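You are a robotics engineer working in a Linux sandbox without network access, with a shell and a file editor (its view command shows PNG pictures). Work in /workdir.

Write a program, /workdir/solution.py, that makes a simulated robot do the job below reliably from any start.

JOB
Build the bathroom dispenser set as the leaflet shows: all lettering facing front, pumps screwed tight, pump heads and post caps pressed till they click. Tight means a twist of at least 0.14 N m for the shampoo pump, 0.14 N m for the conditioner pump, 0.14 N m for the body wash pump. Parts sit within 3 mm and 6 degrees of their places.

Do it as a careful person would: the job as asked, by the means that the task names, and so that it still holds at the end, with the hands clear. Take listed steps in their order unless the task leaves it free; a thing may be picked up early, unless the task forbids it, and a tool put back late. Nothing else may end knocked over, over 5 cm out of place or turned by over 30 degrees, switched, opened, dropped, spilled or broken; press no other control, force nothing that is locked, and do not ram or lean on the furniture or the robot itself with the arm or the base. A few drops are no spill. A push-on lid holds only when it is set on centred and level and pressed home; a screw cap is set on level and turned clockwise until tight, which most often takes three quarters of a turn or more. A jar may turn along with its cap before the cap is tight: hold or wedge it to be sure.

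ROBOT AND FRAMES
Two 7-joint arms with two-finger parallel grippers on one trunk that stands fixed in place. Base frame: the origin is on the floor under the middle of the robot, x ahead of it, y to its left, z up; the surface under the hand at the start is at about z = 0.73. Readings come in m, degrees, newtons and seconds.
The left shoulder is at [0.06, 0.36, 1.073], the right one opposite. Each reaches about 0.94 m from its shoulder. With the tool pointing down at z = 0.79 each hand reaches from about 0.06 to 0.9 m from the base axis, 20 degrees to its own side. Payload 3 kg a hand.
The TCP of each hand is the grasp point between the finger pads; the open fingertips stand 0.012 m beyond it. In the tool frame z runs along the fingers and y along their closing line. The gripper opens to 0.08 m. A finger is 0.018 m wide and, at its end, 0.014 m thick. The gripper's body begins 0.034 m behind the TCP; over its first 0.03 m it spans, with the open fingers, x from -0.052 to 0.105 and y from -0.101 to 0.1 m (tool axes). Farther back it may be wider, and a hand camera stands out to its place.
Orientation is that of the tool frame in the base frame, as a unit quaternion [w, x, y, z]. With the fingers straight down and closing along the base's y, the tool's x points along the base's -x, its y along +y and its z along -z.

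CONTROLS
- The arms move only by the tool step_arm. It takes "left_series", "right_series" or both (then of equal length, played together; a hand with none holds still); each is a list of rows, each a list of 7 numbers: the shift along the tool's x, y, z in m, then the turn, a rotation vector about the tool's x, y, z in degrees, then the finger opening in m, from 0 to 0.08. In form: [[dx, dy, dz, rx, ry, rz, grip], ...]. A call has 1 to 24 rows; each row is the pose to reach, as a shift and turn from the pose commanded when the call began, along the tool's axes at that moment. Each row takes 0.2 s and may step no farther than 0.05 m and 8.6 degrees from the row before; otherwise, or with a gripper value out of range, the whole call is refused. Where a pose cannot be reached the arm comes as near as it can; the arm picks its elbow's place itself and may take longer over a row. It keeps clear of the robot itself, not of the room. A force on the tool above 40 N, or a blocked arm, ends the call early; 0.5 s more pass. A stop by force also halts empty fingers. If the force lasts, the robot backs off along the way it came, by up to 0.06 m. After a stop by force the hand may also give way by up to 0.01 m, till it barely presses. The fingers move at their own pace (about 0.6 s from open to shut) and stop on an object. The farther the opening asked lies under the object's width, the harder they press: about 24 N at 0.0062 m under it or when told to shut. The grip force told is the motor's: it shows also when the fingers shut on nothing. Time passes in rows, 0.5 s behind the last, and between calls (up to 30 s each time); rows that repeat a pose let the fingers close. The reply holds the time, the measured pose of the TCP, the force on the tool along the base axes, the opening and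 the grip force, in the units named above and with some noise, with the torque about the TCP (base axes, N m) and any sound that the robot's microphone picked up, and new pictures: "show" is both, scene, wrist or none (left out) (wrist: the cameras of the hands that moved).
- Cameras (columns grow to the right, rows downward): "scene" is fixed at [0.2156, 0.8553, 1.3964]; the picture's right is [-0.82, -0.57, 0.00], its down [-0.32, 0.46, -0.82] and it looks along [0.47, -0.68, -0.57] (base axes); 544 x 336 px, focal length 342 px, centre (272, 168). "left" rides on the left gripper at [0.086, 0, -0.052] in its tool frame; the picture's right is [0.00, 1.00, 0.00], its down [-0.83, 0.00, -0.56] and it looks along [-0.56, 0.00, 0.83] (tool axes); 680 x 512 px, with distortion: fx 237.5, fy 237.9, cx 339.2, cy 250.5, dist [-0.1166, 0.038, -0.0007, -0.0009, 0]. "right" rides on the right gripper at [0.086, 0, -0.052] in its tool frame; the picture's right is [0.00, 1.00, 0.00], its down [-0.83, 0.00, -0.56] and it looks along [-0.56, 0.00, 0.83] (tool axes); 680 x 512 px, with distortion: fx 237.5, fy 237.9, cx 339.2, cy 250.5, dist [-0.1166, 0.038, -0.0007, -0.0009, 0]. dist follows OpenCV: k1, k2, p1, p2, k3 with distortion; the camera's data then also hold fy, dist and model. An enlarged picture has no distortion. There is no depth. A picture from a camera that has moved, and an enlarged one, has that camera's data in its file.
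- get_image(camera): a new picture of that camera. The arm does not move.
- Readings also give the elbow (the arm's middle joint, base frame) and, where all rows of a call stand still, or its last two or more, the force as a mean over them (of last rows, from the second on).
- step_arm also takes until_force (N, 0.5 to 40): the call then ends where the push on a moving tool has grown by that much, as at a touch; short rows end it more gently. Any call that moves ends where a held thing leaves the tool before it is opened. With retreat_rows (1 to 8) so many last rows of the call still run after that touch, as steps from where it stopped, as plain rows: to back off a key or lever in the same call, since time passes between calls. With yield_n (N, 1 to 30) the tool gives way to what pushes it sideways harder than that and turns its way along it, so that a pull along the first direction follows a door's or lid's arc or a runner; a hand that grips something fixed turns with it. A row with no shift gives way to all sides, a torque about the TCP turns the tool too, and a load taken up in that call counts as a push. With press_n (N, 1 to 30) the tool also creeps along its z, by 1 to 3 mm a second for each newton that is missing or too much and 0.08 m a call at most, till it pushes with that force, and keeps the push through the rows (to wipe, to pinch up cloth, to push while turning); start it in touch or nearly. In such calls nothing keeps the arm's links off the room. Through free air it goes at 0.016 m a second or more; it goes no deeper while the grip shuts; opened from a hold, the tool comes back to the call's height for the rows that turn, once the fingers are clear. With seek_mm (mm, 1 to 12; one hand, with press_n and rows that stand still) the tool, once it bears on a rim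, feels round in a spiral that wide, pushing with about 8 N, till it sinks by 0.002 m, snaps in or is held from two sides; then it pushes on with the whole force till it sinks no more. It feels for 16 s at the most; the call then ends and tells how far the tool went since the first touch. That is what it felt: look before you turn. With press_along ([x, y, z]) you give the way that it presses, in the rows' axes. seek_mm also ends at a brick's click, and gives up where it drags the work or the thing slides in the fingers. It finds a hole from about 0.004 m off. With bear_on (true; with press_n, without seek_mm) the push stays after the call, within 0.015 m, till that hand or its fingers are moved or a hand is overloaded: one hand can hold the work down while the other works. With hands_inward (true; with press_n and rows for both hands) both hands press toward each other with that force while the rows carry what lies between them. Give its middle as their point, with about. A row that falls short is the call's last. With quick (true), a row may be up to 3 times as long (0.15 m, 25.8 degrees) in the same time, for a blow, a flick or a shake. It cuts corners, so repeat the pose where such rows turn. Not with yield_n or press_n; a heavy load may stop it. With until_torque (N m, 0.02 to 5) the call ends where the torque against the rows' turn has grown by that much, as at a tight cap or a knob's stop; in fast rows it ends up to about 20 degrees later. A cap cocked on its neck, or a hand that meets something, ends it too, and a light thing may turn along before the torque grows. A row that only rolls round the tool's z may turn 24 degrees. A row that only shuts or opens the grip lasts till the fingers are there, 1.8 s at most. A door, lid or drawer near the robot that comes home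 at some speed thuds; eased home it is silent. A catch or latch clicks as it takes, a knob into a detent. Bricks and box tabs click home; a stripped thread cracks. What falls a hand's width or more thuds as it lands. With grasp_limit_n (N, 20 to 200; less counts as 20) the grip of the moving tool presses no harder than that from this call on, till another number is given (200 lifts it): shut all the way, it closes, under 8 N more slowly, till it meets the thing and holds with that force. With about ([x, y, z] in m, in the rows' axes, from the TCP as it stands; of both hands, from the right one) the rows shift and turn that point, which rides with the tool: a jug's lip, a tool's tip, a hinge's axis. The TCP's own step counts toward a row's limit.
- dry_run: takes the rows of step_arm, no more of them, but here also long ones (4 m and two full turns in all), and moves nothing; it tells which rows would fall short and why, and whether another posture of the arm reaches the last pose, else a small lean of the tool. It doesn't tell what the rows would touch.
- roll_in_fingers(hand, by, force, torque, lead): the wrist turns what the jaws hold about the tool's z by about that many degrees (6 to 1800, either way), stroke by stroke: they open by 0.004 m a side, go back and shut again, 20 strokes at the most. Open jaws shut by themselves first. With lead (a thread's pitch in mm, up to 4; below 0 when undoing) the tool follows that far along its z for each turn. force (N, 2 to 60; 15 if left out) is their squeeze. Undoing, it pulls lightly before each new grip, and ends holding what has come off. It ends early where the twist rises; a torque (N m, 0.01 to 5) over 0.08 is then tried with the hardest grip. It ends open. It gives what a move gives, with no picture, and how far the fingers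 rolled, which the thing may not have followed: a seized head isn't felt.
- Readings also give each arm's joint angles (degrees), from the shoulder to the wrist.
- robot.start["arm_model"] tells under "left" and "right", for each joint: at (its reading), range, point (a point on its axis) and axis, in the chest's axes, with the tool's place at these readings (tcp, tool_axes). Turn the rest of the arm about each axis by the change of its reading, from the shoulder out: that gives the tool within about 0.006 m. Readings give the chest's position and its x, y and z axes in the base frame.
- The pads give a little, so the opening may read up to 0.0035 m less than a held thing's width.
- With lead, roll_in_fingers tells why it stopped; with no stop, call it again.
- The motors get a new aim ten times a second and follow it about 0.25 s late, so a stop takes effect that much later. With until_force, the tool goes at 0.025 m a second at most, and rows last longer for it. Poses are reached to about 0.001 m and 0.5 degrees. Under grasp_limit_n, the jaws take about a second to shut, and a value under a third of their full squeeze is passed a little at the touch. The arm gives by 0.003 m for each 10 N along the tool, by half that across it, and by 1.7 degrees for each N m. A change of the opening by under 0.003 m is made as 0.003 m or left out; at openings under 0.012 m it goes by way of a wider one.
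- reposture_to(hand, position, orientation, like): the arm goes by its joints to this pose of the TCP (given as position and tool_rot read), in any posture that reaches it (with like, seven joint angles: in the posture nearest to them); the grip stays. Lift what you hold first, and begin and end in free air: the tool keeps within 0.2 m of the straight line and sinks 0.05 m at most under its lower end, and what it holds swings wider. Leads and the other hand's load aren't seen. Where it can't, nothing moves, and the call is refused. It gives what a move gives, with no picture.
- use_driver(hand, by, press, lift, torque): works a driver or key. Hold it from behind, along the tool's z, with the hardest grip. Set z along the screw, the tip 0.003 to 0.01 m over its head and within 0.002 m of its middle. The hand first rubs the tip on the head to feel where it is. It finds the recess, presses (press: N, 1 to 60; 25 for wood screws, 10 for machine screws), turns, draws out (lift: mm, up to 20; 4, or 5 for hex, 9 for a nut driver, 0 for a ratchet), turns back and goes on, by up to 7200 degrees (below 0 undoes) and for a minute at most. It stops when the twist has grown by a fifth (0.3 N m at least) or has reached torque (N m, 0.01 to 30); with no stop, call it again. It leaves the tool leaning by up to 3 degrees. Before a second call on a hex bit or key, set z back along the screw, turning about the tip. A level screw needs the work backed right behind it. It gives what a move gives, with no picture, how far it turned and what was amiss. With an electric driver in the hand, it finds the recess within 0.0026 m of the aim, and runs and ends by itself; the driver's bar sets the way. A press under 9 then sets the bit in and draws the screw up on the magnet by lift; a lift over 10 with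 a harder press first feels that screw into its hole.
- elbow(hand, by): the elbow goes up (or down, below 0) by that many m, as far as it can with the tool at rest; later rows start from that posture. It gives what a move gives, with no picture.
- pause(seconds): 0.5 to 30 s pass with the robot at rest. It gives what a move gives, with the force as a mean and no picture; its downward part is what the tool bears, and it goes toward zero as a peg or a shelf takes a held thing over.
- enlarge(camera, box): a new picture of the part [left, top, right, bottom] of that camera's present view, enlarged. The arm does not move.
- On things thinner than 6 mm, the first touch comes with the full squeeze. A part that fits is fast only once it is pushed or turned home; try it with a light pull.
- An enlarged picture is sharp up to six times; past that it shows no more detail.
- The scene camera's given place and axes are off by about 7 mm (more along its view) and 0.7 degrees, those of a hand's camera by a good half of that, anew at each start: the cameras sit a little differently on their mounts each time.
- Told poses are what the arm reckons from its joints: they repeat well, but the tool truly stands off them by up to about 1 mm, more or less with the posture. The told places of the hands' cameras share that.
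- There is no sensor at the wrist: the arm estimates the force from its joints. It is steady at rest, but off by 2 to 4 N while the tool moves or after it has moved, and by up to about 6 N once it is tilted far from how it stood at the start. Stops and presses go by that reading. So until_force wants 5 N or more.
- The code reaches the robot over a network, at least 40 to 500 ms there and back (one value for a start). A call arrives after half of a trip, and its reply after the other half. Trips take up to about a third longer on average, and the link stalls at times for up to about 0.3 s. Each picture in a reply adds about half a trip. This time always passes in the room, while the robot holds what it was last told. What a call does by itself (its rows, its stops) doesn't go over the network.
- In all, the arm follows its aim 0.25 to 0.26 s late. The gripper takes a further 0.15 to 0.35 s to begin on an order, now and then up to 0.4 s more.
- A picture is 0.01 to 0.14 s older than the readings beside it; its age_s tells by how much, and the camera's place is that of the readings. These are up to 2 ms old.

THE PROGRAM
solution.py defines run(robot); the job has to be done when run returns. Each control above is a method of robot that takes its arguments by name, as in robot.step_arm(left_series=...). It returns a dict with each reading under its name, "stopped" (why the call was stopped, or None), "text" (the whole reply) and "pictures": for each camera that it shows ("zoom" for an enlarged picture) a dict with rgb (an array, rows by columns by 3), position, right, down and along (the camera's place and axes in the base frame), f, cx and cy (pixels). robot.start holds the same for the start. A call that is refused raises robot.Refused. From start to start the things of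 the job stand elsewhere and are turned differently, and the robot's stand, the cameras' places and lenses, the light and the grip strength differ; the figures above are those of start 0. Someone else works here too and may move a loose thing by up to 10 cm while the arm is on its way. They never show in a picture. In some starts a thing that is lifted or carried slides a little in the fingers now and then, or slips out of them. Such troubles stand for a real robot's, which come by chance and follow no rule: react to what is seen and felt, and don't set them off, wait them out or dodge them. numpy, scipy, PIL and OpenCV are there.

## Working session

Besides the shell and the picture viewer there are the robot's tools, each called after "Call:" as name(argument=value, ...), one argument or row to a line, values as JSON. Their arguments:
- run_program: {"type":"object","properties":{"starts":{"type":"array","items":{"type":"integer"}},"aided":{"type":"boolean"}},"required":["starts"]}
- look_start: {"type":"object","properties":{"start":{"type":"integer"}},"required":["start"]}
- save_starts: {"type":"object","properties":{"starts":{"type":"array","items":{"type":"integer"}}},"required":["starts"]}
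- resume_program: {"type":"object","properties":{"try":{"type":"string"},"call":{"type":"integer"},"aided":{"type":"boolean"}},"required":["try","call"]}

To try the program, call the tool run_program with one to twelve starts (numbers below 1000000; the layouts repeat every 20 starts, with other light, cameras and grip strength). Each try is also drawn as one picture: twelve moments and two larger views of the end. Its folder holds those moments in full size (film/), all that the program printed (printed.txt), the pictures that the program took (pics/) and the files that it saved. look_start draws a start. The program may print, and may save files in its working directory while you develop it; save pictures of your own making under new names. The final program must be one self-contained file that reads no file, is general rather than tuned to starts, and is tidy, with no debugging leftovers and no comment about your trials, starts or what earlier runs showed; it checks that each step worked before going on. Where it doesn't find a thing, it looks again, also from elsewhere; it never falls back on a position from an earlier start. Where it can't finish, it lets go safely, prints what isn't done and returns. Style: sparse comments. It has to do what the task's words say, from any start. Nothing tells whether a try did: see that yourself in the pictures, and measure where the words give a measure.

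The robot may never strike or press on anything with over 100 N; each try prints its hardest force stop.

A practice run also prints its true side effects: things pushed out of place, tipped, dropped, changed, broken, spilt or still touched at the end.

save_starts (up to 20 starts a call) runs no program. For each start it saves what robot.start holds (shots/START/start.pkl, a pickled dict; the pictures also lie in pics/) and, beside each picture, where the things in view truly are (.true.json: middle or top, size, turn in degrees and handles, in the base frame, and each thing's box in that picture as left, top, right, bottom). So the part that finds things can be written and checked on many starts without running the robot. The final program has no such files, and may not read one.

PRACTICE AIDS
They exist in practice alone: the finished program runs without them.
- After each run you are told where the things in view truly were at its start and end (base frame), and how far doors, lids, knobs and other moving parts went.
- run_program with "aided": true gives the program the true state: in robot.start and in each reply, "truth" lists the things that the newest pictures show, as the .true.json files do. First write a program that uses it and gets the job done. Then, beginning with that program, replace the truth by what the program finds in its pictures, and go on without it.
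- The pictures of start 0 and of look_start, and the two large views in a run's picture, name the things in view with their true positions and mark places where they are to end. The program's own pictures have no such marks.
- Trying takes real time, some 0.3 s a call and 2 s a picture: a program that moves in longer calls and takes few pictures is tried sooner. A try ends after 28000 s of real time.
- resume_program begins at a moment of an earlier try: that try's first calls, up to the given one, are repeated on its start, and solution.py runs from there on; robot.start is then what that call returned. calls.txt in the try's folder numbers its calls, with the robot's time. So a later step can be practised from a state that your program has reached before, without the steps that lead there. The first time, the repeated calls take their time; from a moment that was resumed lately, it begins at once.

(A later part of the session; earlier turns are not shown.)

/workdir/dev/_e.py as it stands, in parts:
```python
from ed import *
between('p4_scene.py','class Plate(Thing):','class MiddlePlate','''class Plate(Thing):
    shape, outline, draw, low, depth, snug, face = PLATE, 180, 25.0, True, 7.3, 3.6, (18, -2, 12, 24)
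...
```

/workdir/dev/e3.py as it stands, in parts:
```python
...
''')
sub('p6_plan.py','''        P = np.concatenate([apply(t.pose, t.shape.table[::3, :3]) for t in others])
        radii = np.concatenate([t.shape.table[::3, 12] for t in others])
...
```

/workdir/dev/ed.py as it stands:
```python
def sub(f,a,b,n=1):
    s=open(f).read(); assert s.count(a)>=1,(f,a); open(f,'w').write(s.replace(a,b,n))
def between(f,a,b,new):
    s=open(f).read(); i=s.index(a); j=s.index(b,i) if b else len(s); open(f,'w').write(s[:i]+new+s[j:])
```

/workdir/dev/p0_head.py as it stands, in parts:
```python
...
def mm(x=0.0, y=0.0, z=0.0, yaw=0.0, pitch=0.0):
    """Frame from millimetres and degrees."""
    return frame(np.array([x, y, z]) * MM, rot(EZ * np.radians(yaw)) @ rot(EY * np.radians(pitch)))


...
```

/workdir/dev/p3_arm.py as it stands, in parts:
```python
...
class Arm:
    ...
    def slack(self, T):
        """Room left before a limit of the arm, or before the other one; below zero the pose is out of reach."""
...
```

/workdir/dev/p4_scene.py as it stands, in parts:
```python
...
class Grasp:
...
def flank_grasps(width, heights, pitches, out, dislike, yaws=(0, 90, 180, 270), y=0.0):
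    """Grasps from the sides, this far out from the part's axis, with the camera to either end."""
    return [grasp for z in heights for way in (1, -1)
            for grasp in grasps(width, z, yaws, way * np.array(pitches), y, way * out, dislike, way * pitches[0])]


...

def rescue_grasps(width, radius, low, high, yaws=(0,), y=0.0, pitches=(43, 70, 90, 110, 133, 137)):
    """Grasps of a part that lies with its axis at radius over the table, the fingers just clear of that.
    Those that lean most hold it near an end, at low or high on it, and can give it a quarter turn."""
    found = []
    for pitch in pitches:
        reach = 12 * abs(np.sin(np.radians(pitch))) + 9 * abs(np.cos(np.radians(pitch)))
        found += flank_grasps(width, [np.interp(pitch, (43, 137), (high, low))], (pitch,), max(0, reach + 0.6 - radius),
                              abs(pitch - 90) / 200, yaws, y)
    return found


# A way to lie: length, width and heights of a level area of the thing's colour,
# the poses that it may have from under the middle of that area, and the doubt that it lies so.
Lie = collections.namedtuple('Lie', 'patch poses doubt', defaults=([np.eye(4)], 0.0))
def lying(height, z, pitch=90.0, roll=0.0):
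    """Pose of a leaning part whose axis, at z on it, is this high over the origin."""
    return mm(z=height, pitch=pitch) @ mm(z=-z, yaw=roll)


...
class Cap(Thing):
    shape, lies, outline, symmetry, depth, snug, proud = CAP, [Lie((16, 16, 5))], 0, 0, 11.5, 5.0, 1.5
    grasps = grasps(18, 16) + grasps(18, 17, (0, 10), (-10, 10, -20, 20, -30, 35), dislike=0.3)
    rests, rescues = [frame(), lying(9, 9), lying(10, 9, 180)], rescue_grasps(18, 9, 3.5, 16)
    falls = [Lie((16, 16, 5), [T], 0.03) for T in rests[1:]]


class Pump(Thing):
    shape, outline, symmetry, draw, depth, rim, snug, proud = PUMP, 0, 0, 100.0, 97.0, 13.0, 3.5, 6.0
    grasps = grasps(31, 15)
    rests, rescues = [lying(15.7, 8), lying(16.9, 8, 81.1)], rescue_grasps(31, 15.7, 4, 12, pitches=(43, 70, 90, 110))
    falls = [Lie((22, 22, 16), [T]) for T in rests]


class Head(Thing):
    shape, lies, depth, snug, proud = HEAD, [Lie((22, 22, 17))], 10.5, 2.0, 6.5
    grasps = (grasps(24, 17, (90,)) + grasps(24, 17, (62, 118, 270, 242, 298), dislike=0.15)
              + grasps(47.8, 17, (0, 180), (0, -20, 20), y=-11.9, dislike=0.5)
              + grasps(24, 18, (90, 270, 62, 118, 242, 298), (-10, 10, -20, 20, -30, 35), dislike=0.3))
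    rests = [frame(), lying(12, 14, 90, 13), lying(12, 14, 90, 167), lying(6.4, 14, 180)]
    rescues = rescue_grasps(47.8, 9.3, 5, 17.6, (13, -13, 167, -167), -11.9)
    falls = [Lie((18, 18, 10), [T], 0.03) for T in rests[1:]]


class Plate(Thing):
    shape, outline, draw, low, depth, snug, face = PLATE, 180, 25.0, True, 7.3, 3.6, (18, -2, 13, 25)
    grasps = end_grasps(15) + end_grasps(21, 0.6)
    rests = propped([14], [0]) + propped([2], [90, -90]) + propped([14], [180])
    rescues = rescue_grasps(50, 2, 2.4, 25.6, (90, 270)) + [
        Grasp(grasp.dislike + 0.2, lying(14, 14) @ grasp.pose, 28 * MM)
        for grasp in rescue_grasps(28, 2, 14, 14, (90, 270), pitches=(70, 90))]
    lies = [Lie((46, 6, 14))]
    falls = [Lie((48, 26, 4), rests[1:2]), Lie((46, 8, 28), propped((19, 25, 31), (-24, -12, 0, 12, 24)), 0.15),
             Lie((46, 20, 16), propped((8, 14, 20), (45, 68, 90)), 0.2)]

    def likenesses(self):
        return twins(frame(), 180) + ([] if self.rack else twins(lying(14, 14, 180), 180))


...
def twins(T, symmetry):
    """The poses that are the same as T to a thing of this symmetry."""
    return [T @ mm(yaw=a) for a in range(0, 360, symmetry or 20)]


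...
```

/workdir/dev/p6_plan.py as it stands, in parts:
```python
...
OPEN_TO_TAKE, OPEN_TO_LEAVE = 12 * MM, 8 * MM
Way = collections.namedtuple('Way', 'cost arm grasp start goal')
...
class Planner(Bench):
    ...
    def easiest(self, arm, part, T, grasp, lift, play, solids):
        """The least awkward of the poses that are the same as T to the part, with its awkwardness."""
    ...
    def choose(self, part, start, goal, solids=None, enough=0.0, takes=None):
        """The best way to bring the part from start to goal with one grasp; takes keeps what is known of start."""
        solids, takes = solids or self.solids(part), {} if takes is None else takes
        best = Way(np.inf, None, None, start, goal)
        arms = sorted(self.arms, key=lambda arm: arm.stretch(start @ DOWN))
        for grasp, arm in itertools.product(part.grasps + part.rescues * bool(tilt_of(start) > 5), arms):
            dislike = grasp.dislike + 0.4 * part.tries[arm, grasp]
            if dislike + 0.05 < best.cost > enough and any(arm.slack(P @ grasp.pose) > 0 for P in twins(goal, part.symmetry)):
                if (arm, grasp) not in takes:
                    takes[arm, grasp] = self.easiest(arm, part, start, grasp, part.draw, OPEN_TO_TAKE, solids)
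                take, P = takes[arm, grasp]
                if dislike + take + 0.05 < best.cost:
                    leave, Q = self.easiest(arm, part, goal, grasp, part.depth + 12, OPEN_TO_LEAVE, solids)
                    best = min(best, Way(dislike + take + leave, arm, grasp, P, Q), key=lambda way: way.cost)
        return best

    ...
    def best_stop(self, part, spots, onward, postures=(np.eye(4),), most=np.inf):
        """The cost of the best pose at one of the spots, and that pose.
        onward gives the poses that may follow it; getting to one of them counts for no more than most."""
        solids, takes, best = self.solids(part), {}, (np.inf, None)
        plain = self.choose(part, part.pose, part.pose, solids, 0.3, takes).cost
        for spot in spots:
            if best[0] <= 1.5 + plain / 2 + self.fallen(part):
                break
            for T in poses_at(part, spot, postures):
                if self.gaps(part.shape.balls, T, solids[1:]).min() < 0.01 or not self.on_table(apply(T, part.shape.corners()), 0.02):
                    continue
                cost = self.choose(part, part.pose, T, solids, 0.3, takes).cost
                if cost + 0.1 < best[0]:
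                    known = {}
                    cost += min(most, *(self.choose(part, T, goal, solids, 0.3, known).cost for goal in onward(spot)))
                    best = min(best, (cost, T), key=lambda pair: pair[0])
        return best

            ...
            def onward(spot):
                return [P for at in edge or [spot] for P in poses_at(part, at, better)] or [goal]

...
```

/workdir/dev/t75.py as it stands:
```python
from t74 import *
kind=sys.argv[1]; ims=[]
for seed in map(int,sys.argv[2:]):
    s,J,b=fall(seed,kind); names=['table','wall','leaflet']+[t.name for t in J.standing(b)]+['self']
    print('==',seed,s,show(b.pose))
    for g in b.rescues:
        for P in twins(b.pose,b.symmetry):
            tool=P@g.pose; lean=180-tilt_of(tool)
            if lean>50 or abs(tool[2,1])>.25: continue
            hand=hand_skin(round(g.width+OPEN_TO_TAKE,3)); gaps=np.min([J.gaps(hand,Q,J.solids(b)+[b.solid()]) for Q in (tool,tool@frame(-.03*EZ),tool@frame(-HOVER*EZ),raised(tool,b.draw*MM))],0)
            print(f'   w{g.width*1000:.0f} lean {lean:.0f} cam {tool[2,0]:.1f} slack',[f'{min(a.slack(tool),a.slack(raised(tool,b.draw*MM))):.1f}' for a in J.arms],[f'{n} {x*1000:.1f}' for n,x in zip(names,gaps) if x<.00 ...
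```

```bash
cd /workdir/dev; cat /tmp/o1 | tail -n +6; ps aux | grep t74 | head -3; python3 t75.py plates 2 4 2>&1 | cut -c1-200
```

```text
5 3 body (47.14 -109.02 2 yaw 24.27 tilt 90) [ r1.1 0/0 t90 @520,-44] [ r0.9 47/43 t0 @520,-30] [put r0.0 26/26 t0 @609,-141] 49
agent    19726  0.0  0.0   7696  3244 ?        S    21:15   0:00 timeout 560 python3 t74.py plates 0 20
agent    19773  0.0  0.0   4320  2688 ?        S    21:17   0:00 grep t74
== 2 10 (488.86 130.23 732.00 yaw -59.61 tilt 90.00)
   w50 lean 47 cam -0.7 slack ['-1.6', '1.2'] ['table -22.5', 'stand -6.0', 'shampoo bottle -4.6', 'plate rack -4.1', 'conditioner name plate -1.9', 'rest -7.5']
   w50 lean 47 cam 0.7 slack ['-1.6', '1.3'] ['table 0.8', 'stand -6.0', 'shampoo bottle -4.6', 'plate rack -4.1', 'conditioner name plate -1.9']
   w50 lean 20 cam -0.3 slack ['1.1', '3.6'] ['table 1.0', 'stand -6.4', 'shampoo bottle -17.7', 'plate rack -5.1', 'lock bar -7.9', 'left post cap -9.5', 'shampoo pump -2.4', 'conditioner name plate 
   w50 lean 20 cam 0.3 slack ['1.1', '3.0'] ['table 1.0', 'stand -6.4', 'shampoo bottle -17.7', 'plate rack -5.1', 'lock bar -7.9', 'left post cap -9.5', 'shampoo pump -2.4', 'conditioner name plate -
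   w50 lean 0 cam 0.0 slack ['1.7', '3.9'] ['table 1.0', 'stand -6.5', 'shampoo bottle -16.4', 'plate rack -5.4', 'lock bar -8.8', 'shampoo pump head -5.9', 'left post cap -9.6', 'shampoo pump -9.7']
   w50 lean 0 cam 0.0 slack ['1.7', '2.7'] ['table 1.0', 'stand -6.5', 'shampoo bottle -16.4', 'plate rack -5.4', 'lock bar -8.8', 'shampoo pump head -5.9', 'left post cap -9.6', 'shampoo pump -9.7']
   w50 lean 20 cam 0.3 slack ['1.9', '3.8'] ['table 1.0', 'stand -4.7', 'shampoo bottle -17.5', 'plate rack -4.1', 'lock bar -5.4', 'shampoo pump head -3.0', 'shampoo pump -2.6']
   w50 lean 20 cam -0.3 slack ['1.9', '2.3'] ['table 1.0', 'stand -4.7', 'shampoo bottle -17.5', 'plate rack -4.1', 'lock bar -5.4', 'shampoo pump head -3.0', 'shampoo pump -2.6']
   w50 lean 43 cam 0.7 slack ['-2.6', '3.6'] ['table 0.9', 'stand -4.1', 'shampoo bottle -3.8', 'plate rack -0.7']
   w50 lean 43 cam -0.7 slack ['-2.6', '1.9'] ['table 0.9', 'stand -4.1', 'shampoo bottle -3.8', 'plate rack -0.7']
   w50 lean 47 cam 0.7 slack ['-2.9', '-0.4'] ['table 0.8', 'stand -4.1', 'shampoo bottle -0.6', 'plate rack -0.5']
   w50 lean 47 cam -0.7 slack ['-2.9', '-1.0'] ['table 0.8', 'stand -4.1', 'shampoo bottle -0.6', 'plate rack -0.5']
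   w28 lean 20 cam -0.3 slack ['2.0', '-0.4'] ['table 1.0', 'stand -14.7', 'shampoo bottle -22.6', 'lock bar -11.7', 'shampoo pump head -8.0', 'left post cap -13.1', 'shampoo pump -9.5']
   w28 lean 20 cam 0.3 slack ['0.4', '4.7'] ['table 1.0', 'stand -10.0', 'shampoo bottle -5.8', 'lock bar -11.7', 'shampoo pump head -8.0', 'left post cap -13.1', 'shampoo pump -3.9']
   w28 lean 0 cam -0.0 slack ['1.7', '-0.6'] ['table 1.0', 'stand -2.1', 'shampoo bottle -19.6', 'lock bar -6.8', 'left post cap -5.2', 'shampoo pump -9.9']
   w28 lean 0 cam 0.0 slack ['0.1', '4.4'] ['table 1.0', 'lock bar -1.5']
== 4 14 (557.46 181.25 758.00 yaw -141.35 tilt 180.00)
   w50 lean 47 cam -0.7 slack ['-2.7', '-2.1'] ['table -16.2', 'conditioner name plate -1.4']
   w50 lean 47 cam -0.7 slack ['0.7', '-1.4'] ['table -21.9', 'stand -14.5', 'shampoo bottle -21.7', 'conditioner bottle -19.4', 'body wash bottle -1.7', 'lock bar -11.9', 'shampoo pump head -10.1', '
   w50 lean 47 cam 0.7 slack ['-1.7', '2.1'] ['stand -12.9', 'shampoo bottle -21.7', 'conditioner bottle -19.4', 'body wash bottle -1.7', 'lock bar -11.9', 'shampoo pump head -10.1', 'conditioner pump
   w50 lean 47 cam 0.7 slack ['-0.1', '-3.2'] ['lock bar 0.6', 'conditioner name plate -1.4']
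   w50 lean 43 cam -0.7 slack ['0.1', '-2.0'] ['table -13.8']
   w50 lean 43 cam -0.7 slack ['1.2', '-0.2'] ['table -22.8', 'stand -14.4', 'shampoo bottle -21.7', 'conditioner bottle -11.5', 'lock bar -11.3', 'shampoo pump head -12.1', 'conditioner pump head -8.
   w50 lean 43 cam 0.7 slack ['1.2', '2.5'] ['stand -12.3', 'shampoo bottle -21.7', 'conditioner bottle -11.5', 'lock bar -11.3', 'shampoo pump head -12.1', 'conditioner pump head -8.0', 'left post ca
   w50 lean 43 cam 0.7 slack ['0.1', '-2.9'] ['lock bar -2.6', 'left post cap 1.0']
```

```bash
cd /workdir/dev; pkill -f t74.py; python3 - <<'E'
from ed import *
f='p6_plan.py'
between(f,'''            if dislike + 0.05 < best.cost > enough and any(''','''                if dislike + take + 0.05 < best.cost:''','''            take, P = takes.get((arm, grasp), (0.0, None))
            if dislike + take + 0.05 < best.cost > enough and any(arm.slack(T @ grasp.pose) > 0 for T in goals):
                if P is None:
                    take, P = takes[arm, grasp] = self.easiest(arm, part, start, grasp, part.draw, OPEN_TO_TAKE, solids)
''')
sub(f,'''        best = Way(np.inf, None, None, start, goal)
''','''        best, goals = Way(np.inf, None, None, start, goal), twins(goal, part.symmetry)
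''')
sub(f,'''                    known = {}
                    cost += min(most, *(self.choose(part, T, goal, solids, 0.3, known).cost for goal in onward(spot)))
                    best = min(best, (cost, T), key=lambda pair: pair[0])
''','''                    known, rest = {}, most
                    for goal in onward(spot):
                        if rest > 0.5:
                            rest = min(rest, self.choose(part, T, goal, solids, 0.3, known).cost)
                    best = min(best, (cost + rest, T), key=lambda pair: pair[0])
''')
f='p4_scene.py'
between(f,'def rescue_grasps','# A way to lie','''def rescue_grasps(width, radius, heights, yaws=(0,), y=0.0, pitches=(43, 70, 90, 110, 133, 137)):
    """Grasps of a part that lies with its axis at radius over the table, the fingers just clear of that.
    Those that lean most and hold it near an end can give it a quarter turn."""
    found = []
    for pitch, z in itertools.product(pitches, heights):
        reach = 12 * abs(np.sin(np.radians(pitch))) + 9 * abs(np.cos(np.radians(pitch)))
        liked = np.interp(pitch, (43, 137), (max(heights), min(heights)))
        found += flank_grasps(width, [z], [pitch], max(0, reach + 0.6 - radius), abs(z - liked) / 40, yaws, y)
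    return found


def crosswise(found, z):
    """The grasps, turned so that the fingers close along the part's axis, about the point at z on it."""
    return [Grasp(grasp.dislike + 0.2, mm(z=z, pitch=90) @ grasp.pose, grasp.width) for grasp in found]


''')
sub(f,'rescue_grasps(18, 9, 3.5, 16)','rescue_grasps(18, 9, (3.5, 9, 16)) + crosswise(rescue_grasps(19, 9, [0], (90, 270)), 9.5)')
sub(f,'''    rests, rescues = [lying(15.7, 8), lying(16.9, 8, 81.1)], rescue_grasps(31, 15.7, 4, 12, pitches=(43, 70, 90, 110))
''','''    rests = [lying(15.7, 8), lying(16.9, 8, 81.1)]
    rescues = (rescue_grasps(31, 15.7, [12]) + rescue_grasps(5.4, 9, (-45, -20), pitches=(47, 65, 85, 105, 125))
               + crosswise(flank_grasps(16, [0], (90, 70, 50), 18, 0.2, (90, 270)), 8))
''')
sub(f,'rescue_grasps(47.8, 9.3, 5, 17.6, (13, -13, 167, -167), -11.9)','rescue_grasps(47.8, 9.3, (5, 12, 17.6), (13, -13, 167, -167), -11.9)')
between(f,'    rescues = rescue_grasps(50, 2,','    lies = [Lie((46, 6, 14))]','''    rescues = rescue_grasps(50, 2, (2.4, 14, 25.6), (90, 270)) + crosswise(rescue_grasps(28, 2, (-18, 0, 18), (90, 270)), 14)
''')
E
export OMP_NUM_THREADS=1; (timeout 560 python3 t74.py plates 0 30 > /tmp/o1 2>&1 &); timeout 560 python3 t74.py pumps 0 20 > /tmp/o2 2>&1; sleep 100; cat /tmp/o2; cat /tmp/o1
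```

```text
0 17 cond (126.94 93.14 15.70 yaw 125.95 tilt 90) FAIL 10
1 5 body (197.01 10 15.66 yaw 90.92 tilt 81.10) [ r2.0 4/4 t81 @456,-353] [put r0.4 38/43 t0 @581,16] 14
2 14 cond (119 109.14 15.70 yaw -42.05 tilt 90) [ r0.9 10/10 t90 @540,-368] [put r0.8 47/43 t0 @596,40] 43
3 8 cond (-11.72 147.69 15.66 yaw 134.26 tilt 81.10) [ r0.0 9/9 t81 @500,-398] [put r0.4 38/43 t0 @608,-34] 7
4 14 body (200.49 2.77 15.66 yaw 119.10 tilt 81.10) [ r0.0 9/9 t81 @540,-412] [put r0.4 38/43 t0 @596,-22] 6
5 13 cond (76.71 120.73 15.66 yaw 136.45 tilt 81.10) [put l1.5 38/43 t0 @552,-30] 3
6 8 cond (52.54 180.78 15.70 yaw -75.18 tilt 90) [ r0.0 0/0 t90 @500,-398] [put r0.8 47/43 t0 @608,-34] 8
7 5 cond (164.97 -0.46 15.70 yaw 150.26 tilt 90) FAIL 9
8 2 sham (69.44 99.35 15.66 yaw -107.73 tilt 81.10) [ r0.4 9/9 t81 @468,180] [put r0.4 38/43 t0 @627,98] 14
9 2 body (129.91 79.46 15.66 yaw -60.38 tilt 81.10) FAIL 10
10 15 body (233.96 -250.60 15.66 yaw 83.74 tilt 81.10) [ r0.9 31/13 t81 @607,-64] [put r0.4 38/43 t0 @642,143] 24
11 8 cond (62.97 109.75 15.66 yaw 41.05 tilt 81.10) [ r0.0 11/11 t81 @504,-397] [put r0.4 38/43 t0 @608,-34] 7
12 12 sham (-44.30 130.50 15.70 yaw -168.46 tilt 90) FAIL 74
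13 6 sham (18.47 119.81 15.66 yaw -126.20 tilt 81.10) [ l0.3 4/4 t81 @676,173] [put l0.4 38/43 t0 @523,132] 18
14 7 cond (66.62 223.29 15.70 yaw -127.04 tilt 90) [ r0.1 35/35 t90 @636,-383] [put r0.8 47/43 t0 @628,-94] 13
15 8 body (60.42 125.09 15.70 yaw 1.60 tilt 90) [ r0.9 10/10 t90 @500,-398] [put r0.8 47/43 t0 @554,-65] 17
16 10 cond (218.77 206.58 15.70 yaw -144.69 tilt 90) FAIL 4
17 14 body (297.63 56.66 15.66 yaw -137.49 tilt 81.10) [put r0.4 38/43 t0 @596,-22] 3
18 17 cond (-35.26 120.91 15.70 yaw 149.78 tilt 90) [ l1.3 20/20 t90 @700,428] [put l1.1 47/43 t0 @554,72] 15
19 19 body (151.74 3.31 15.70 yaw 52.89 tilt 90) [ r0.6 20/20 t90 @500,-368] [put r0.7 47/43 t0 @630,-30] 20
0 19 body (-139.09 -70.23 2 yaw -5.97 tilt 90) [ r1.1 20/20 t90 @508,-233] [ r0.5 47/43 t0 @500,-270] [put r0.0 26/26 t0 @574,-37] 69
1 5 cond (-66.95 -96.74 0 yaw 4.67 tilt 0) [put l0.0 26/26 t0 @515,69] 0
2 10 sham (-150.23 -51.14 2 yaw 30.39 tilt 90) [ l2.0 20/20 t90 @506,-270] [ r0.6 47/43 t0 @508,-255] [put r0.0 26/26 t0 @499,42] 80
3 1 body (-207.65 71.57 2 yaw -16.49 tilt 90) [ l0.6 47/43 t0 @409,-134] [put l0.0 26/26 t0 @515,-134] 15
4 14 body (-141.25 -22.54 28 yaw -51.35 tilt 180) FAIL 1
5 3 body (47.14 -109.02 2 yaw 24.27 tilt 90) [ r1.1 0/0 t90 @520,-44] [ r0.6 47/43 t0 @520,-30] [put r0.0 26/26 t0 @609,-141] 124
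6 2 body (-157.89 -79.63 2 yaw -0.26 tilt 90) [ l1.4 0/0 t90 @460,224] [ l0.8 47/43 t0 @460,210] [put l0.0 26/26 t0 @549,-14] 113
```

```bash
cd /workdir/dev; tail -n +8 /tmp/o1; pkill -f t74.py; OMP_NUM_THREADS=1 python3 -m cProfile -s cumtime t74.py plates l 0 | head -40 | cut -c1-150
```

```text
0 19 body (-139.09 -70.23 2 yaw -5.97 tilt 90) [ r1.1 20/20 t90 @508,-233] [ r0.5 47/43 t0 @500,-270] [put r0.0 26/26 t0 @574,-37] 106
         22305835 function calls (22289207 primitive calls) in 107.859 seconds

   Ordered by: cumulative time

   ncalls  tottime  percall  cumtime  percall filename:lineno(function)
    415/1    0.011    0.000  107.870  107.870 {built-in method builtins.exec}
        1    0.000    0.000  107.870  107.870 t74.py:1(<module>)
        1    0.000    0.000  106.100  106.100 p7_job.py:298(fetch)
     2219    3.875    0.002  103.072    0.046 p6_plan.py:38(choose)
        2    0.001    0.000  102.378   51.189 p6_plan.py:211(righting)
        3    0.030    0.010  101.137   33.712 p6_plan.py:184(best_stop)
   567677    1.053    0.000   76.301    0.000 {built-in method builtins.any}
  1128776    3.393    0.000   75.101    0.000 p6_plan.py:46(<genexpr>)
   569480   13.716    0.000   72.356    0.000 p3_arm.py:122(slack)
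     3324    0.531    0.000   22.022    0.007 p5_bench.py:49(gaps)
     2545    0.040    0.000   21.876    0.009 p6_plan.py:29(easiest)
     2545    0.106    0.000   21.485    0.008 p6_plan.py:14(awkwardness)
    72189    4.845    0.000   19.555    0.000 p1_fit.py:111(gap)
   581361    2.276    0.000   18.416    0.000 p3_arm.py:112(stretch)
   586303    9.223    0.000   16.281    0.000 p3_arm.py:106(wrist)
   571982    4.012    0.000   12.886    0.000 p0_head.py:77(tilt_of)
  1132305   10.888    0.000   10.888    0.000 p3_arm.py:98(bearing)
   569532    1.520    0.000   10.768    0.000 p3_arm.py:102(roll)
   584296   10.462    0.000   10.462    0.000 p0_head.py:25(rot)
   211671    9.057    0.000    9.057    0.000 {method 'reduce' of 'numpy.ufunc' objects}
   576924    1.911    0.000    8.759    0.000 fromnumeric.py:2241(clip)
    91086    0.145    0.000    8.435    0.000 {method 'max' of 'numpy.ndarray' objects}
    91086    0.063    0.000    8.290    0.000 _methods.py:41(_amax)
   610733    3.891    0.000    7.609    0.000 _linalg.py:2623(norm)
   578028    0.754    0.000    6.852    0.000 fromnumeric.py:51(_wrapfunc)
   576924    1.783    0.000    5.784    0.000 {method 'clip' of 'numpy.generic' objects}
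   576924    4.001    0.000    4.001    0.000 _methods.py:98(_clip)
    78580    3.963    0.000    3.988    0.000 p0_head.py:55(apply)
       58    0.008    0.000    3.549    0.061 __init__.py:1(<module>)
   572077    3.134    0.000    3.134    0.000 p3_arm.py:60(closing_yaw)
     7956    0.822    0.000    2.088    0.000 p1_fit.py:103(distance)
        3    0.000    0.000    2.062    0.687 t74.py:9(leg)
    74754    0.983    0.000    1.967    0.000 p0_head.py:46(inv)
   588961    1.820    0.000    1.820    0.000 {method 'dot' of 'numpy.ndarray' objects}
```

```bash
cd /workdir/dev; ls; wc -l p*.py; cat build.sh b.sh; cat p0_head.py p1_fit.py
```

```text
CAL.pkl
L0.pkl
LEAF.pkl
SPOT.pkl
_e.py
_r.py
b.sh
build.sh
dv.py
e1.py
e2.py
e3.py
e4.py
e5.py
e6.py
e7.py
e8.py
e9.py
ed.py
hook.py
ik.py
lay.py
m.py
old
p0_head.py
p1_fit.py
p2_parts.py
p3_arm.py
p4_scene.py
p5_bench.py
p6_plan.py
p7_job.py
sh.py
shares.py
snap.sh
t1.py
t10.py
t11.py
t12.py
t13.py
t14.py
t14f.py
t15.py
t16.py
t17.py
t18.py
t19.py
t2.py
t20.py
t21.py
t22.py
t23.py
t24.py
t25.py
t26.py
t27.py
t28.py
t29.py
t3.py
t30.py
t31.py
t4.py
t40.py
t41.py
t42.py
t43.py
t44.py
t45.py
t46.py
t5.py
t50.py
t51.py
t52.py
t53.py
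t54.py
t55.py
t56.py
t57.py
t58.py
t6.py
t60.py
t61.py
t62.py
t63.py
t64.py
t65.py
t66.py
t67.py
t68.py
t69.py
t7.py
t70.py
t71.py
t72.py
t73.py
t74.py
t75.py
t8.py
top.py
x1.py
x10.py
x11.py
x12.py
x13.py
x14.py
x15.py
x16.py
x17.py
x18.py
x19.py
x2.py
x3.py
x4.py
x5.py
x6.py
x7.py
x8.py
x9.py
x_base.py
    94 p0_head.py
   308 p1_fit.py
    77 p2_parts.py
   272 p3_arm.py
   386 p4_scene.py
   367 p5_bench.py
   229 p6_plan.py
   444 p7_job.py
  2177 total
#!/bin/bash
# usage: build.sh [extra files...]   (no extras = production)
cd /workdir/dev
cat p[0-9]*_*.py "$@" > ../solution.py
python3 -m pyflakes ../solution.py 2>/dev/null | head
python3 -c "import ast;ast.parse(open('/workdir/solution.py').read())" && wc -l ../solution.py
#!/bin/bash
# dev build; optional: run-prefix call [main file]
cd /workdir/dev
if [ -n "$1" ]; then echo "RESUME='$(ls -d /workdir/runs/$1*|head -1)/state_$2.pkl'" > _r.py; else echo "RESUME=None" > _r.py; fi
./build.sh hook.py _r.py ${3:-x10.py}
"""Builds the bathroom dispenser set in the order of its leaflet."""
import collections
import contextlib
import dataclasses
import functools
import itertools

import cv2
import numpy as np
from scipy import ndimage
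from scipy.spatial.transform import Rotation

MM = 0.001
EX, EY, EZ = np.eye(3)
ZERO = np.zeros(3)
CUBE = np.array(list(itertools.product((-1, 1), repeat=3)))


class Trouble(Exception):
    """A step did not work; it may be tried again."""


# ---------------------------------------------------------------- frames

def rot(vec):
    return Rotation.from_rotvec(vec).as_matrix()


def rotvec(R):
    return Rotation.from_matrix(R).as_rotvec()


def frame(p=ZERO, R=None):
    T = np.eye(4)
    T[:3, 3] = p
    if R is not None:
        T[:3, :3] = R
    return T


def mm(x=0.0, y=0.0, z=0.0, yaw=0.0, pitch=0.0):
    """Frame from millimetres and degrees."""
    return frame(np.array([x, y, z]) * MM, rot(EZ * np.radians(yaw)) @ rot(EY * np.radians(pitch)))


def inv(T):
    return frame(-T[:3, :3].T @ T[:3, 3], T[:3, :3].T)


def squared(T):
    """T with its axes set square again."""
    return frame(T[:3, 3], rot(rotvec(T[:3, :3])))


def apply(T, P):
    return np.asarray(P) @ T[:3, :3].T + T[:3, 3]


def nudged(T, d):
    """T shifted by d[:3] and turned by d[3:] in its own axes."""
    return T @ frame(d[:3], rot(d[3:6]))


def raised(T, dz):
    return frame(EZ * dz) @ T


def spun(T, angle):
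    """T turned about the vertical through its origin."""
    return frame(T[:3, 3], rot(EZ * np.radians(angle)) @ T[:3, :3])


def yaw_of(T):
    return np.degrees(np.arctan2(T[1, 0], T[0, 0]))


def tilt_of(T):
    return np.degrees(np.arccos(np.clip(T[2, 2], -1, 1)))


def wrap(a, period=360.0):
    return (a + period / 2) % period - period / 2


def unit(v):
    return v / (np.linalg.norm(v, axis=-1, keepdims=True) + 1e-12)


def apart(A, B):
    """Distance (m) and angle (degrees) between two frames."""
    return np.linalg.norm(A[:3, 3] - B[:3, 3]), np.degrees(np.linalg.norm(rotvec(A[:3, :3].T @ B[:3, :3])))


DOWN = frame(R=np.diag([-1.0, 1.0, -1.0]))


# ---------------------------------------------------------------- shapes and their fit to pictures

class Shape:
    """Edges and solids of a part; built in millimetres, kept in metres."""

    def __init__(self, step=3.0):
        self.step = step
        self.rows, self.boxes, self.tubes = [], [], []

    def table(self):
        return np.array(self.rows)

    def balls(self):
        """Rows of x, y, z and radius along the edges."""
        return self.table[::2][:, [0, 1, 2, 12]]

    def hulls(self):
        """The corners of each solid."""
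        turn = np.linspace(0, 2 * np.pi, 12, endpoint=False)
        rims = [[(x + r * np.cos(a), y + r * np.sin(a), z) for a in turn for z in (z0, z1)]
                for x, y, z0, z1, r in self.tubes]
        return [c + h * CUBE for c, h in self.boxes] + [np.array(rim) for rim in rims]

    def bounds(self):
        P = np.concatenate(self.hulls)
        return (P.max(0) + P.min(0)) / 2, (P.max(0) - P.min(0)) / 2

    def corners(self, margin=0.0):
        return self.bounds[0] + (self.bounds[1] + margin) * CUBE

    def _add(self, P, T, n1, n2, r, weight):
        for row in zip(P, *(np.broadcast_to(v, P.shape) for v in (T, n1, n2))):
            self.rows.append(np.concatenate([row[0] * MM, *row[1:], [r * MM, weight]]))
        return self

    def line(self, a, b, n1=EZ, n2=EZ, r=0.0, weight=1.0):
        a, b = np.array(a, float), np.array(b, float)
        n = max(2, int(round(np.linalg.norm(b - a) / self.step)))
        s = (np.arange(n)[:, None] + 0.8) / (n + 0.6)
        return self._add(a + s * (b - a), unit(b - a), n1, n2, r, weight)

    def ring(self, x, y, z, radius, up=1, out=0, r=0.0, weight=1.0):
        a = np.linspace(0, 2 * np.pi, max(24, int(6.3 * radius / self.step)), endpoint=False)
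        e = np.stack([np.cos(a), np.sin(a), 0 * a], 1)
        P = np.array([x, y, z - up * r]) + e * (radius - r)
        return self._add(P, np.cross(EZ, e), EZ * up, e if out else EZ * up, r, weight)

    def window(self, x, y, z, w, d):
        c = [(x - w / 2, y - d / 2, z), (x + w / 2, y - d / 2, z), (x + w / 2, y + d / 2, z), (x - w / 2, y + d / 2, z)]
        for i in range(4):
            self.line(c[i - 1], c[i])
        return self

    def box(self, x, y, z0, z1, w, d, r=0.0, foot=0.0, weight=1.0):
        c, h = np.array([x, y, (z0 + z1) / 2]), np.array([w, d, z1 - z0]) / 2
        self.boxes.append((c * MM, (h - 0.3 * r - 0.1) * MM))
        for k, si, sj in itertools.product(range(3), (-1, 1), (-1, 1)):
            n1, n2 = np.eye(3)[k - 1] * si, np.eye(3)[k - 2] * sj
            share = weight * (foot if min(n1[2], n2[2]) < 0 else 1.0)
            if share:
                mid, half = c + (n1 + n2) * (h - r), np.eye(3)[k] * (h - r)
                self.line(mid - half, mid + half, n1, n2, r, share)
        return self

    def tube(self, x, y, z0, z1, radius, r=0.0, top=1.0, foot=0.0, weight=1.0):
        self.tubes.append(np.array([x, y, z0 + 0.3 * r + 0.1, z1 - 0.3 * r - 0.1, radius - 0.3 * r - 0.15]) * MM)
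        self.line((x, y, z0 + r), (x, y, z1 - r), ZERO, ZERO, radius, weight)
        for z, up, share in ((z1, 1, top), (z0, -1, foot)):
            if share:
                self.ring(x, y, z, radius, up, 1, r, share * weight)
        return self

    def include(self, other, p):
        """Takes in another shape, shifted by p (m)."""
        self.rows += [np.concatenate([row[:3] + p, row[3:]]) for row in other.rows[::max(1, round(self.step / other.step))]]
        self.boxes += [(c + p, h) for c, h in other.boxes]
        self.tubes += [tube + (p[0], p[1], p[2], p[2], 0) for tube in other.tubes]
        return self

    def hides(self, P, eye):
        """Which points lie behind a solid as seen from eye (own frame)."""
        D = eye - P
        D = np.where(np.abs(D) < 1e-9, 1e-9, D)
        hit = np.zeros(len(P), bool)
        for c, h in self.boxes:
            a, b = (c - h - P) / D, (c + h - P) / D
            hit |= np.maximum(np.minimum(a, b).max(1), 0) < np.minimum(np.maximum(a, b).min(1), 1)
        for x, y, z0, z1, radius in self.tubes:
            Q = P[:, :2] - (x, y)
            dd, qd = (D[:, :2] ** 2).sum(1), (Q * D[:, :2]).sum(1)
            root = np.sqrt(np.maximum(qd ** 2 - dd * ((Q ** 2).sum(1) - radius ** 2), 0))
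            a, b = (z0 - P[:, 2]) / D[:, 2], (z1 - P[:, 2]) / D[:, 2]
            near = np.maximum(np.maximum((-qd - root) / dd, np.minimum(a, b)), 0)
            hit |= near < np.minimum(np.minimum((-qd + root) / dd, np.maximum(a, b)), 1)
        return hit

    def distance(self, P):
        """Signed distance of the points (own frame) to the nearest solid."""
        spans = [np.abs(P - c) - h for c, h in self.boxes]
        for x, y, z0, z1, radius in self.tubes:
            spans.append(np.stack([np.hypot(P[:, 0] - x, P[:, 1] - y) - radius,
                                   np.abs(P[:, 2] - (z0 + z1) / 2) - (z1 - z0) / 2], 1))
        return np.min([np.linalg.norm(np.maximum(s, 0), axis=1) + np.minimum(s.max(1), 0) for s in spans], 0)

    def gap(self, balls, T, most):
        """Least distance to the balls (rows of x, y, z, radius), which T puts into the own frame."""
        P = apply(T, balls[:, :3])
        near = (np.abs(P - self.bounds[0]) - self.bounds[1]).max(1) - balls[:, 3] < most
        return min(most, (self.distance(P[near]) - balls[near, 3]).min()) if near.any() else most

    def outline(self, eye):
        """Points, tangents and weights of the edges that show from eye (own frame)."""
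        E = self.table
        P, T, n1, n2, r, w = E[:, :3], E[:, 3:6], E[:, 6:9], E[:, 9:12], E[:, 12:13], E[:, 13]
        ray = unit(eye - P)
        side = unit(np.cross(T, ray))
        steep = np.abs((T * ray).sum(1)) < 0.97
        sharp = (r[:, 0] == 0) & (np.maximum((n1 * ray).sum(1), (n2 * ray).sum(1)) > 0.05)
        keep = [(P, sharp)]
        for s in (side, -side):
            keep.append((P + r * s, (r[:, 0] > 0) & (np.minimum((s * n1).sum(1), (s * n2).sum(1)) > -1e-6)))
        index = np.concatenate([np.nonzero(k & steep)[0] for _, k in keep])
        Q = np.concatenate([q[k & steep] for q, k in keep])
        seen = ~self.hides(Q, eye)
        return Q[seen], T[index][seen], w[index][seen]


class Lens:
    """A hand camera's told mount, and what the true one differs by."""
    SPREAD = np.array([3e-3] * 3 + [6e-3] * 3)

    def __init__(self, mount):
        self.mount, self.error, self.table = mount, np.zeros(6), np.zeros(3)


def camera_axes(pic):
    u, _, vt = np.linalg.svd(np.array([pic['right'], pic['down'], pic['along']], float).T)
    return u @ vt


class View:
    """An undistorted picture, taken by a hand whose TCP stood at tcp."""

    def __init__(self, pic, lens, tcp, opening):
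        self.rgb, self.lens, self.opening = pic['rgb'], lens, opening
        self.f, self.centre = float(pic['f']), np.array([pic['cx'], pic['cy']], float)
        self.tool = frame(tcp, camera_axes(pic) @ lens.mount[:3, :3].T)
        self.told = self.tool @ lens.mount
        self.size = np.array(self.rgb.shape[1::-1])
        self.tone = self.blurred(0.8)

    def blurred(self, sigma):
        return cv2.GaussianBlur(self.rgb.astype(np.float32), (0, 0), sigma)

    def pose(self, error=None):
        return nudged(self.told, self.lens.error if error is None else error)

    def eye(self):
        return self.pose()[:3, 3]

    def project(self, P, error=None):
        Q = apply(inv(self.pose(error)), P)
        return self.centre + self.f * Q[..., :2] / np.maximum(Q[..., 2:], 1e-3)

    def scale(self, P):
        """Pixels to the metre at P."""
        return self.f / max(apply(inv(self.pose()), P)[2], 0.02)

    def shows(self, P, margin=3, hand=True):
        uv = self.project(P)
        ok = ((uv > margin) & (uv < self.size - 1 - margin)).all(-1)
        if hand and self.opening is not None:
            back = inv(self.tool)
            ok &= ~hand_screen(round(self.opening, 3)).hides(apply(back, P), apply(back, self.eye()))
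        return ok

    def edges(self, shape, T, others=()):
        """The shape's visible edge points: own frame, pixels, pixel normals, weights."""
        eye = self.eye()
        Q, D, w = shape.outline(apply(inv(T), eye))
        P = apply(T, Q)
        ok = self.shows(P)
        for other, O in others:
            ok &= ~other.hides(apply(inv(O), P), apply(inv(O), eye))
        uv = self.project(P[ok])
        along = unit(self.project(apply(T, Q[ok] + 1e-4 * D[ok])) - uv)
        return Q[ok], uv, along[:, ::-1] * (1, -1), w[ok]


def sample(img, uv):
    flat = np.asarray(uv, np.float32).reshape(-1, 2)
    padded = np.resize(flat, (len(flat) // 1024 + 1, 1024, 2))
    out = cv2.remap(img, padded, None, cv2.INTER_LINEAR, borderMode=cv2.BORDER_REPLICATE)
    return out.reshape((-1,) + img.shape[2:])[:len(flat)].reshape(np.shape(uv)[:-1] + img.shape[2:])


def find_edges(view, uv, normal, reach):
    """Offsets (px) of the likeliest edges along the normals, and the trust in each."""
    n = int(np.ceil(reach)) + 1
    across = uv[:, None] + np.arange(-n - 1, n + 2)[None, :, None] * normal[:, None]
    along = (normal[:, ::-1] * (1, -1))[:, None]
    strip = sum(sample(view.tone, across + k * along) for k in (-1.5, 0, 1.5)) / 3
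    g = np.sqrt((((strip[:, 2:] - strip[:, :-2]) / 2) ** 2).mean(-1))
    d = np.arange(-n + 1, n)
    mid = g[:, 1:-1]
    strength = ((mid >= g[:, :-2]) & (mid > g[:, 2:])) * mid / (strip[:, 2:-2].mean(-1) + 14)
    merit = strength / (strength + 0.06) * np.exp(-0.5 * (d / (0.7 * reach)) ** 2)
    k, i = merit.argmax(1), np.arange(len(uv))
    a, b, c = g[i, k], g[i, k + 1], g[i, k + 2]
    offset = d[k] + np.clip(0.5 * (c - a) / np.maximum(2 * b - a - c, 1e-6), -0.5, 0.5)
    return offset, strength[i, k] ** 2 / (strength[i, k] ** 2 + 0.03 ** 2)


class Sight:
    """A shape at a pose in some views. spread tells how far each of its six degrees of
    freedom may give (m, rad), in the axes of pivot; others are the (shape, pose) pairs that may hide it."""

    def __init__(self, shape, pose, views, spread, others=(), pivot=np.eye(4)):
        self.shape, self.pose, self.views, self.others, self.pivot = shape, pose, views, others, pivot
        self.spread, self.share = np.array(spread, float), 0.0


def refine(sights, reach=(3, 2, 1.2, 0.8, 0.6), lens=None):
    """Moves the sights (and the lens, if given) onto the edges within reach (mm) of them.
    Leaves in each sight the share of its outline that was found."""
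    spread = np.concatenate([s.spread for s in sights] + [Lens.SPREAD if lens else np.zeros(6)])
    active = np.nonzero(spread)[0]
    x = np.concatenate([np.zeros(6 * len(sights)), lens.error if lens else np.zeros(6)])
    starts = [(squared(s.pose) @ squared(s.pivot), inv(squared(s.pivot))) for s in sights]

    def moved(x):
        return [nudged(T, x[6 * k:6 * k + 6]) @ back for k, (T, back) in enumerate(starts)]

    for span in reach:
        found, totals = [], np.full(len(sights), 8.0)
        for k, sight in enumerate(sights):
            for view in sight.views:
                Q, uv, normal, w = view.edges(sight.shape, sight.pose, sight.others)
                if len(Q):
                    px = max(1.5, span * MM * view.scale(apply(sight.pose, Q.mean(0))))
                    offset, trust = find_edges(view, uv, normal, px)
                    found.append((k, view, Q, uv + offset[:, None] * normal, normal, w * trust, px))
                    totals[k] += w.sum()
        if not found:
            return

        def misses(x):
            poses = moved(x)
            return np.concatenate([((v.project(apply(poses[k], Q), x[-6:] if lens else None) - goal) * n).sum(1)
                                   for k, v, Q, goal, n, _, _ in found])

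        owner = np.concatenate([np.full(len(f[2]), f[0]) for f in found])
        trust = np.concatenate([f[5] for f in found])
        width = np.concatenate([np.full(len(f[2]), 0.4 * f[6]) for f in found])
        weight = trust / (3 * width) ** 2
        e = misses(x)
        J = np.stack([(misses(x + 1e-6 * np.eye(len(x))[i]) - e) / 1e-6 for i in active], 1)
        step = np.zeros(len(active))
        for _ in range(6):
            W = weight / (1 + ((e + J @ step) / width) ** 2) ** 2
            H = J.T @ (J * W[:, None]) + np.diag(spread[active] ** -2)
            step = -np.linalg.solve(H, J.T @ (W * e) + x[active] / spread[active] ** 2)
        x[active] += step
        near = trust * (np.abs(e + J @ step) < 2 * width)
        for k, (sight, T) in enumerate(zip(sights, moved(x))):
            sight.pose, sight.share = T, near[owner == k].sum() / totals[k]
        if lens:
            lens.error = x[-6:].copy()


def fit(shape, pose, views, spread=(1, 1, 0, 0, 0, 1), reach=(3, 2, 1.2, 0.8, 0.6), others=(), pivot=None):
    """The fitted pose and the share of the outline found; spread is in the axes of pivot, else of the base."""
    sight = Sight(shape, pose, views, spread, others, frame(R=pose[:3, :3].T) if pivot is None else inv(pose) @ pivot)
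    refine([sight], reach)
    return sight.pose, sight.share


def search(shape, poses, views, span, step, others=(), keep=1):
    """Best poses among those given, each shifted level by up to span (mm). Returns (score, pose) pairs."""
    ticks = np.arange(-int(span / step), int(span / step) + 1) * step * MM
    shifts = np.array([(x, y, 0) for x in ticks for y in ticks])
    slopes = []
    for view in views:
        blur = max(0.8, 0.45 * step * MM * view.scale(poses[0][:3, 3]))
        tone = np.log(view.blurred(blur) + 14)
        gx, gy = (cv2.Sobel(tone, -1, *k, ksize=1) * (blur + 0.6) / 2.8 for k in ((1, 0), (0, 1)))
        tensor = np.stack([(gx * gx).mean(2), 2 * (gx * gy).mean(2), (gy * gy).mean(2)], -1)
        slopes.append(tensor / (tensor[..., :1] + tensor[..., 2:] + 0.03 ** 2))
    ranked = []
    for T in poses:
        score, total = np.zeros(len(shifts)), 1e-9
        for view, slope in zip(views, slopes):
            Q, _, n, w = view.edges(shape, T, others)
            some = slice(None, None, len(Q) // 200 + 1)
            Q, n, w = Q[some], n[some], w[some]
            if len(Q):
                uv = view.project(apply(T, Q)[None] + shifts[:, None])
                cos2 = np.stack([n[:, 0] ** 2 - n[:, 1] ** 2, 2 * n[:, 0] * n[:, 1], n[:, 1] ** 2 - n[:, 0] ** 2], 1)
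                score += np.einsum('spk,pk->s', sample(slope, uv), cos2 * w[:, None])
                total += w.sum()
        ranked.append((score.max() / total, frame(shifts[score.argmax()]) @ T))
    return sorted(ranked, key=lambda pair: -pair[0])[:keep]
```

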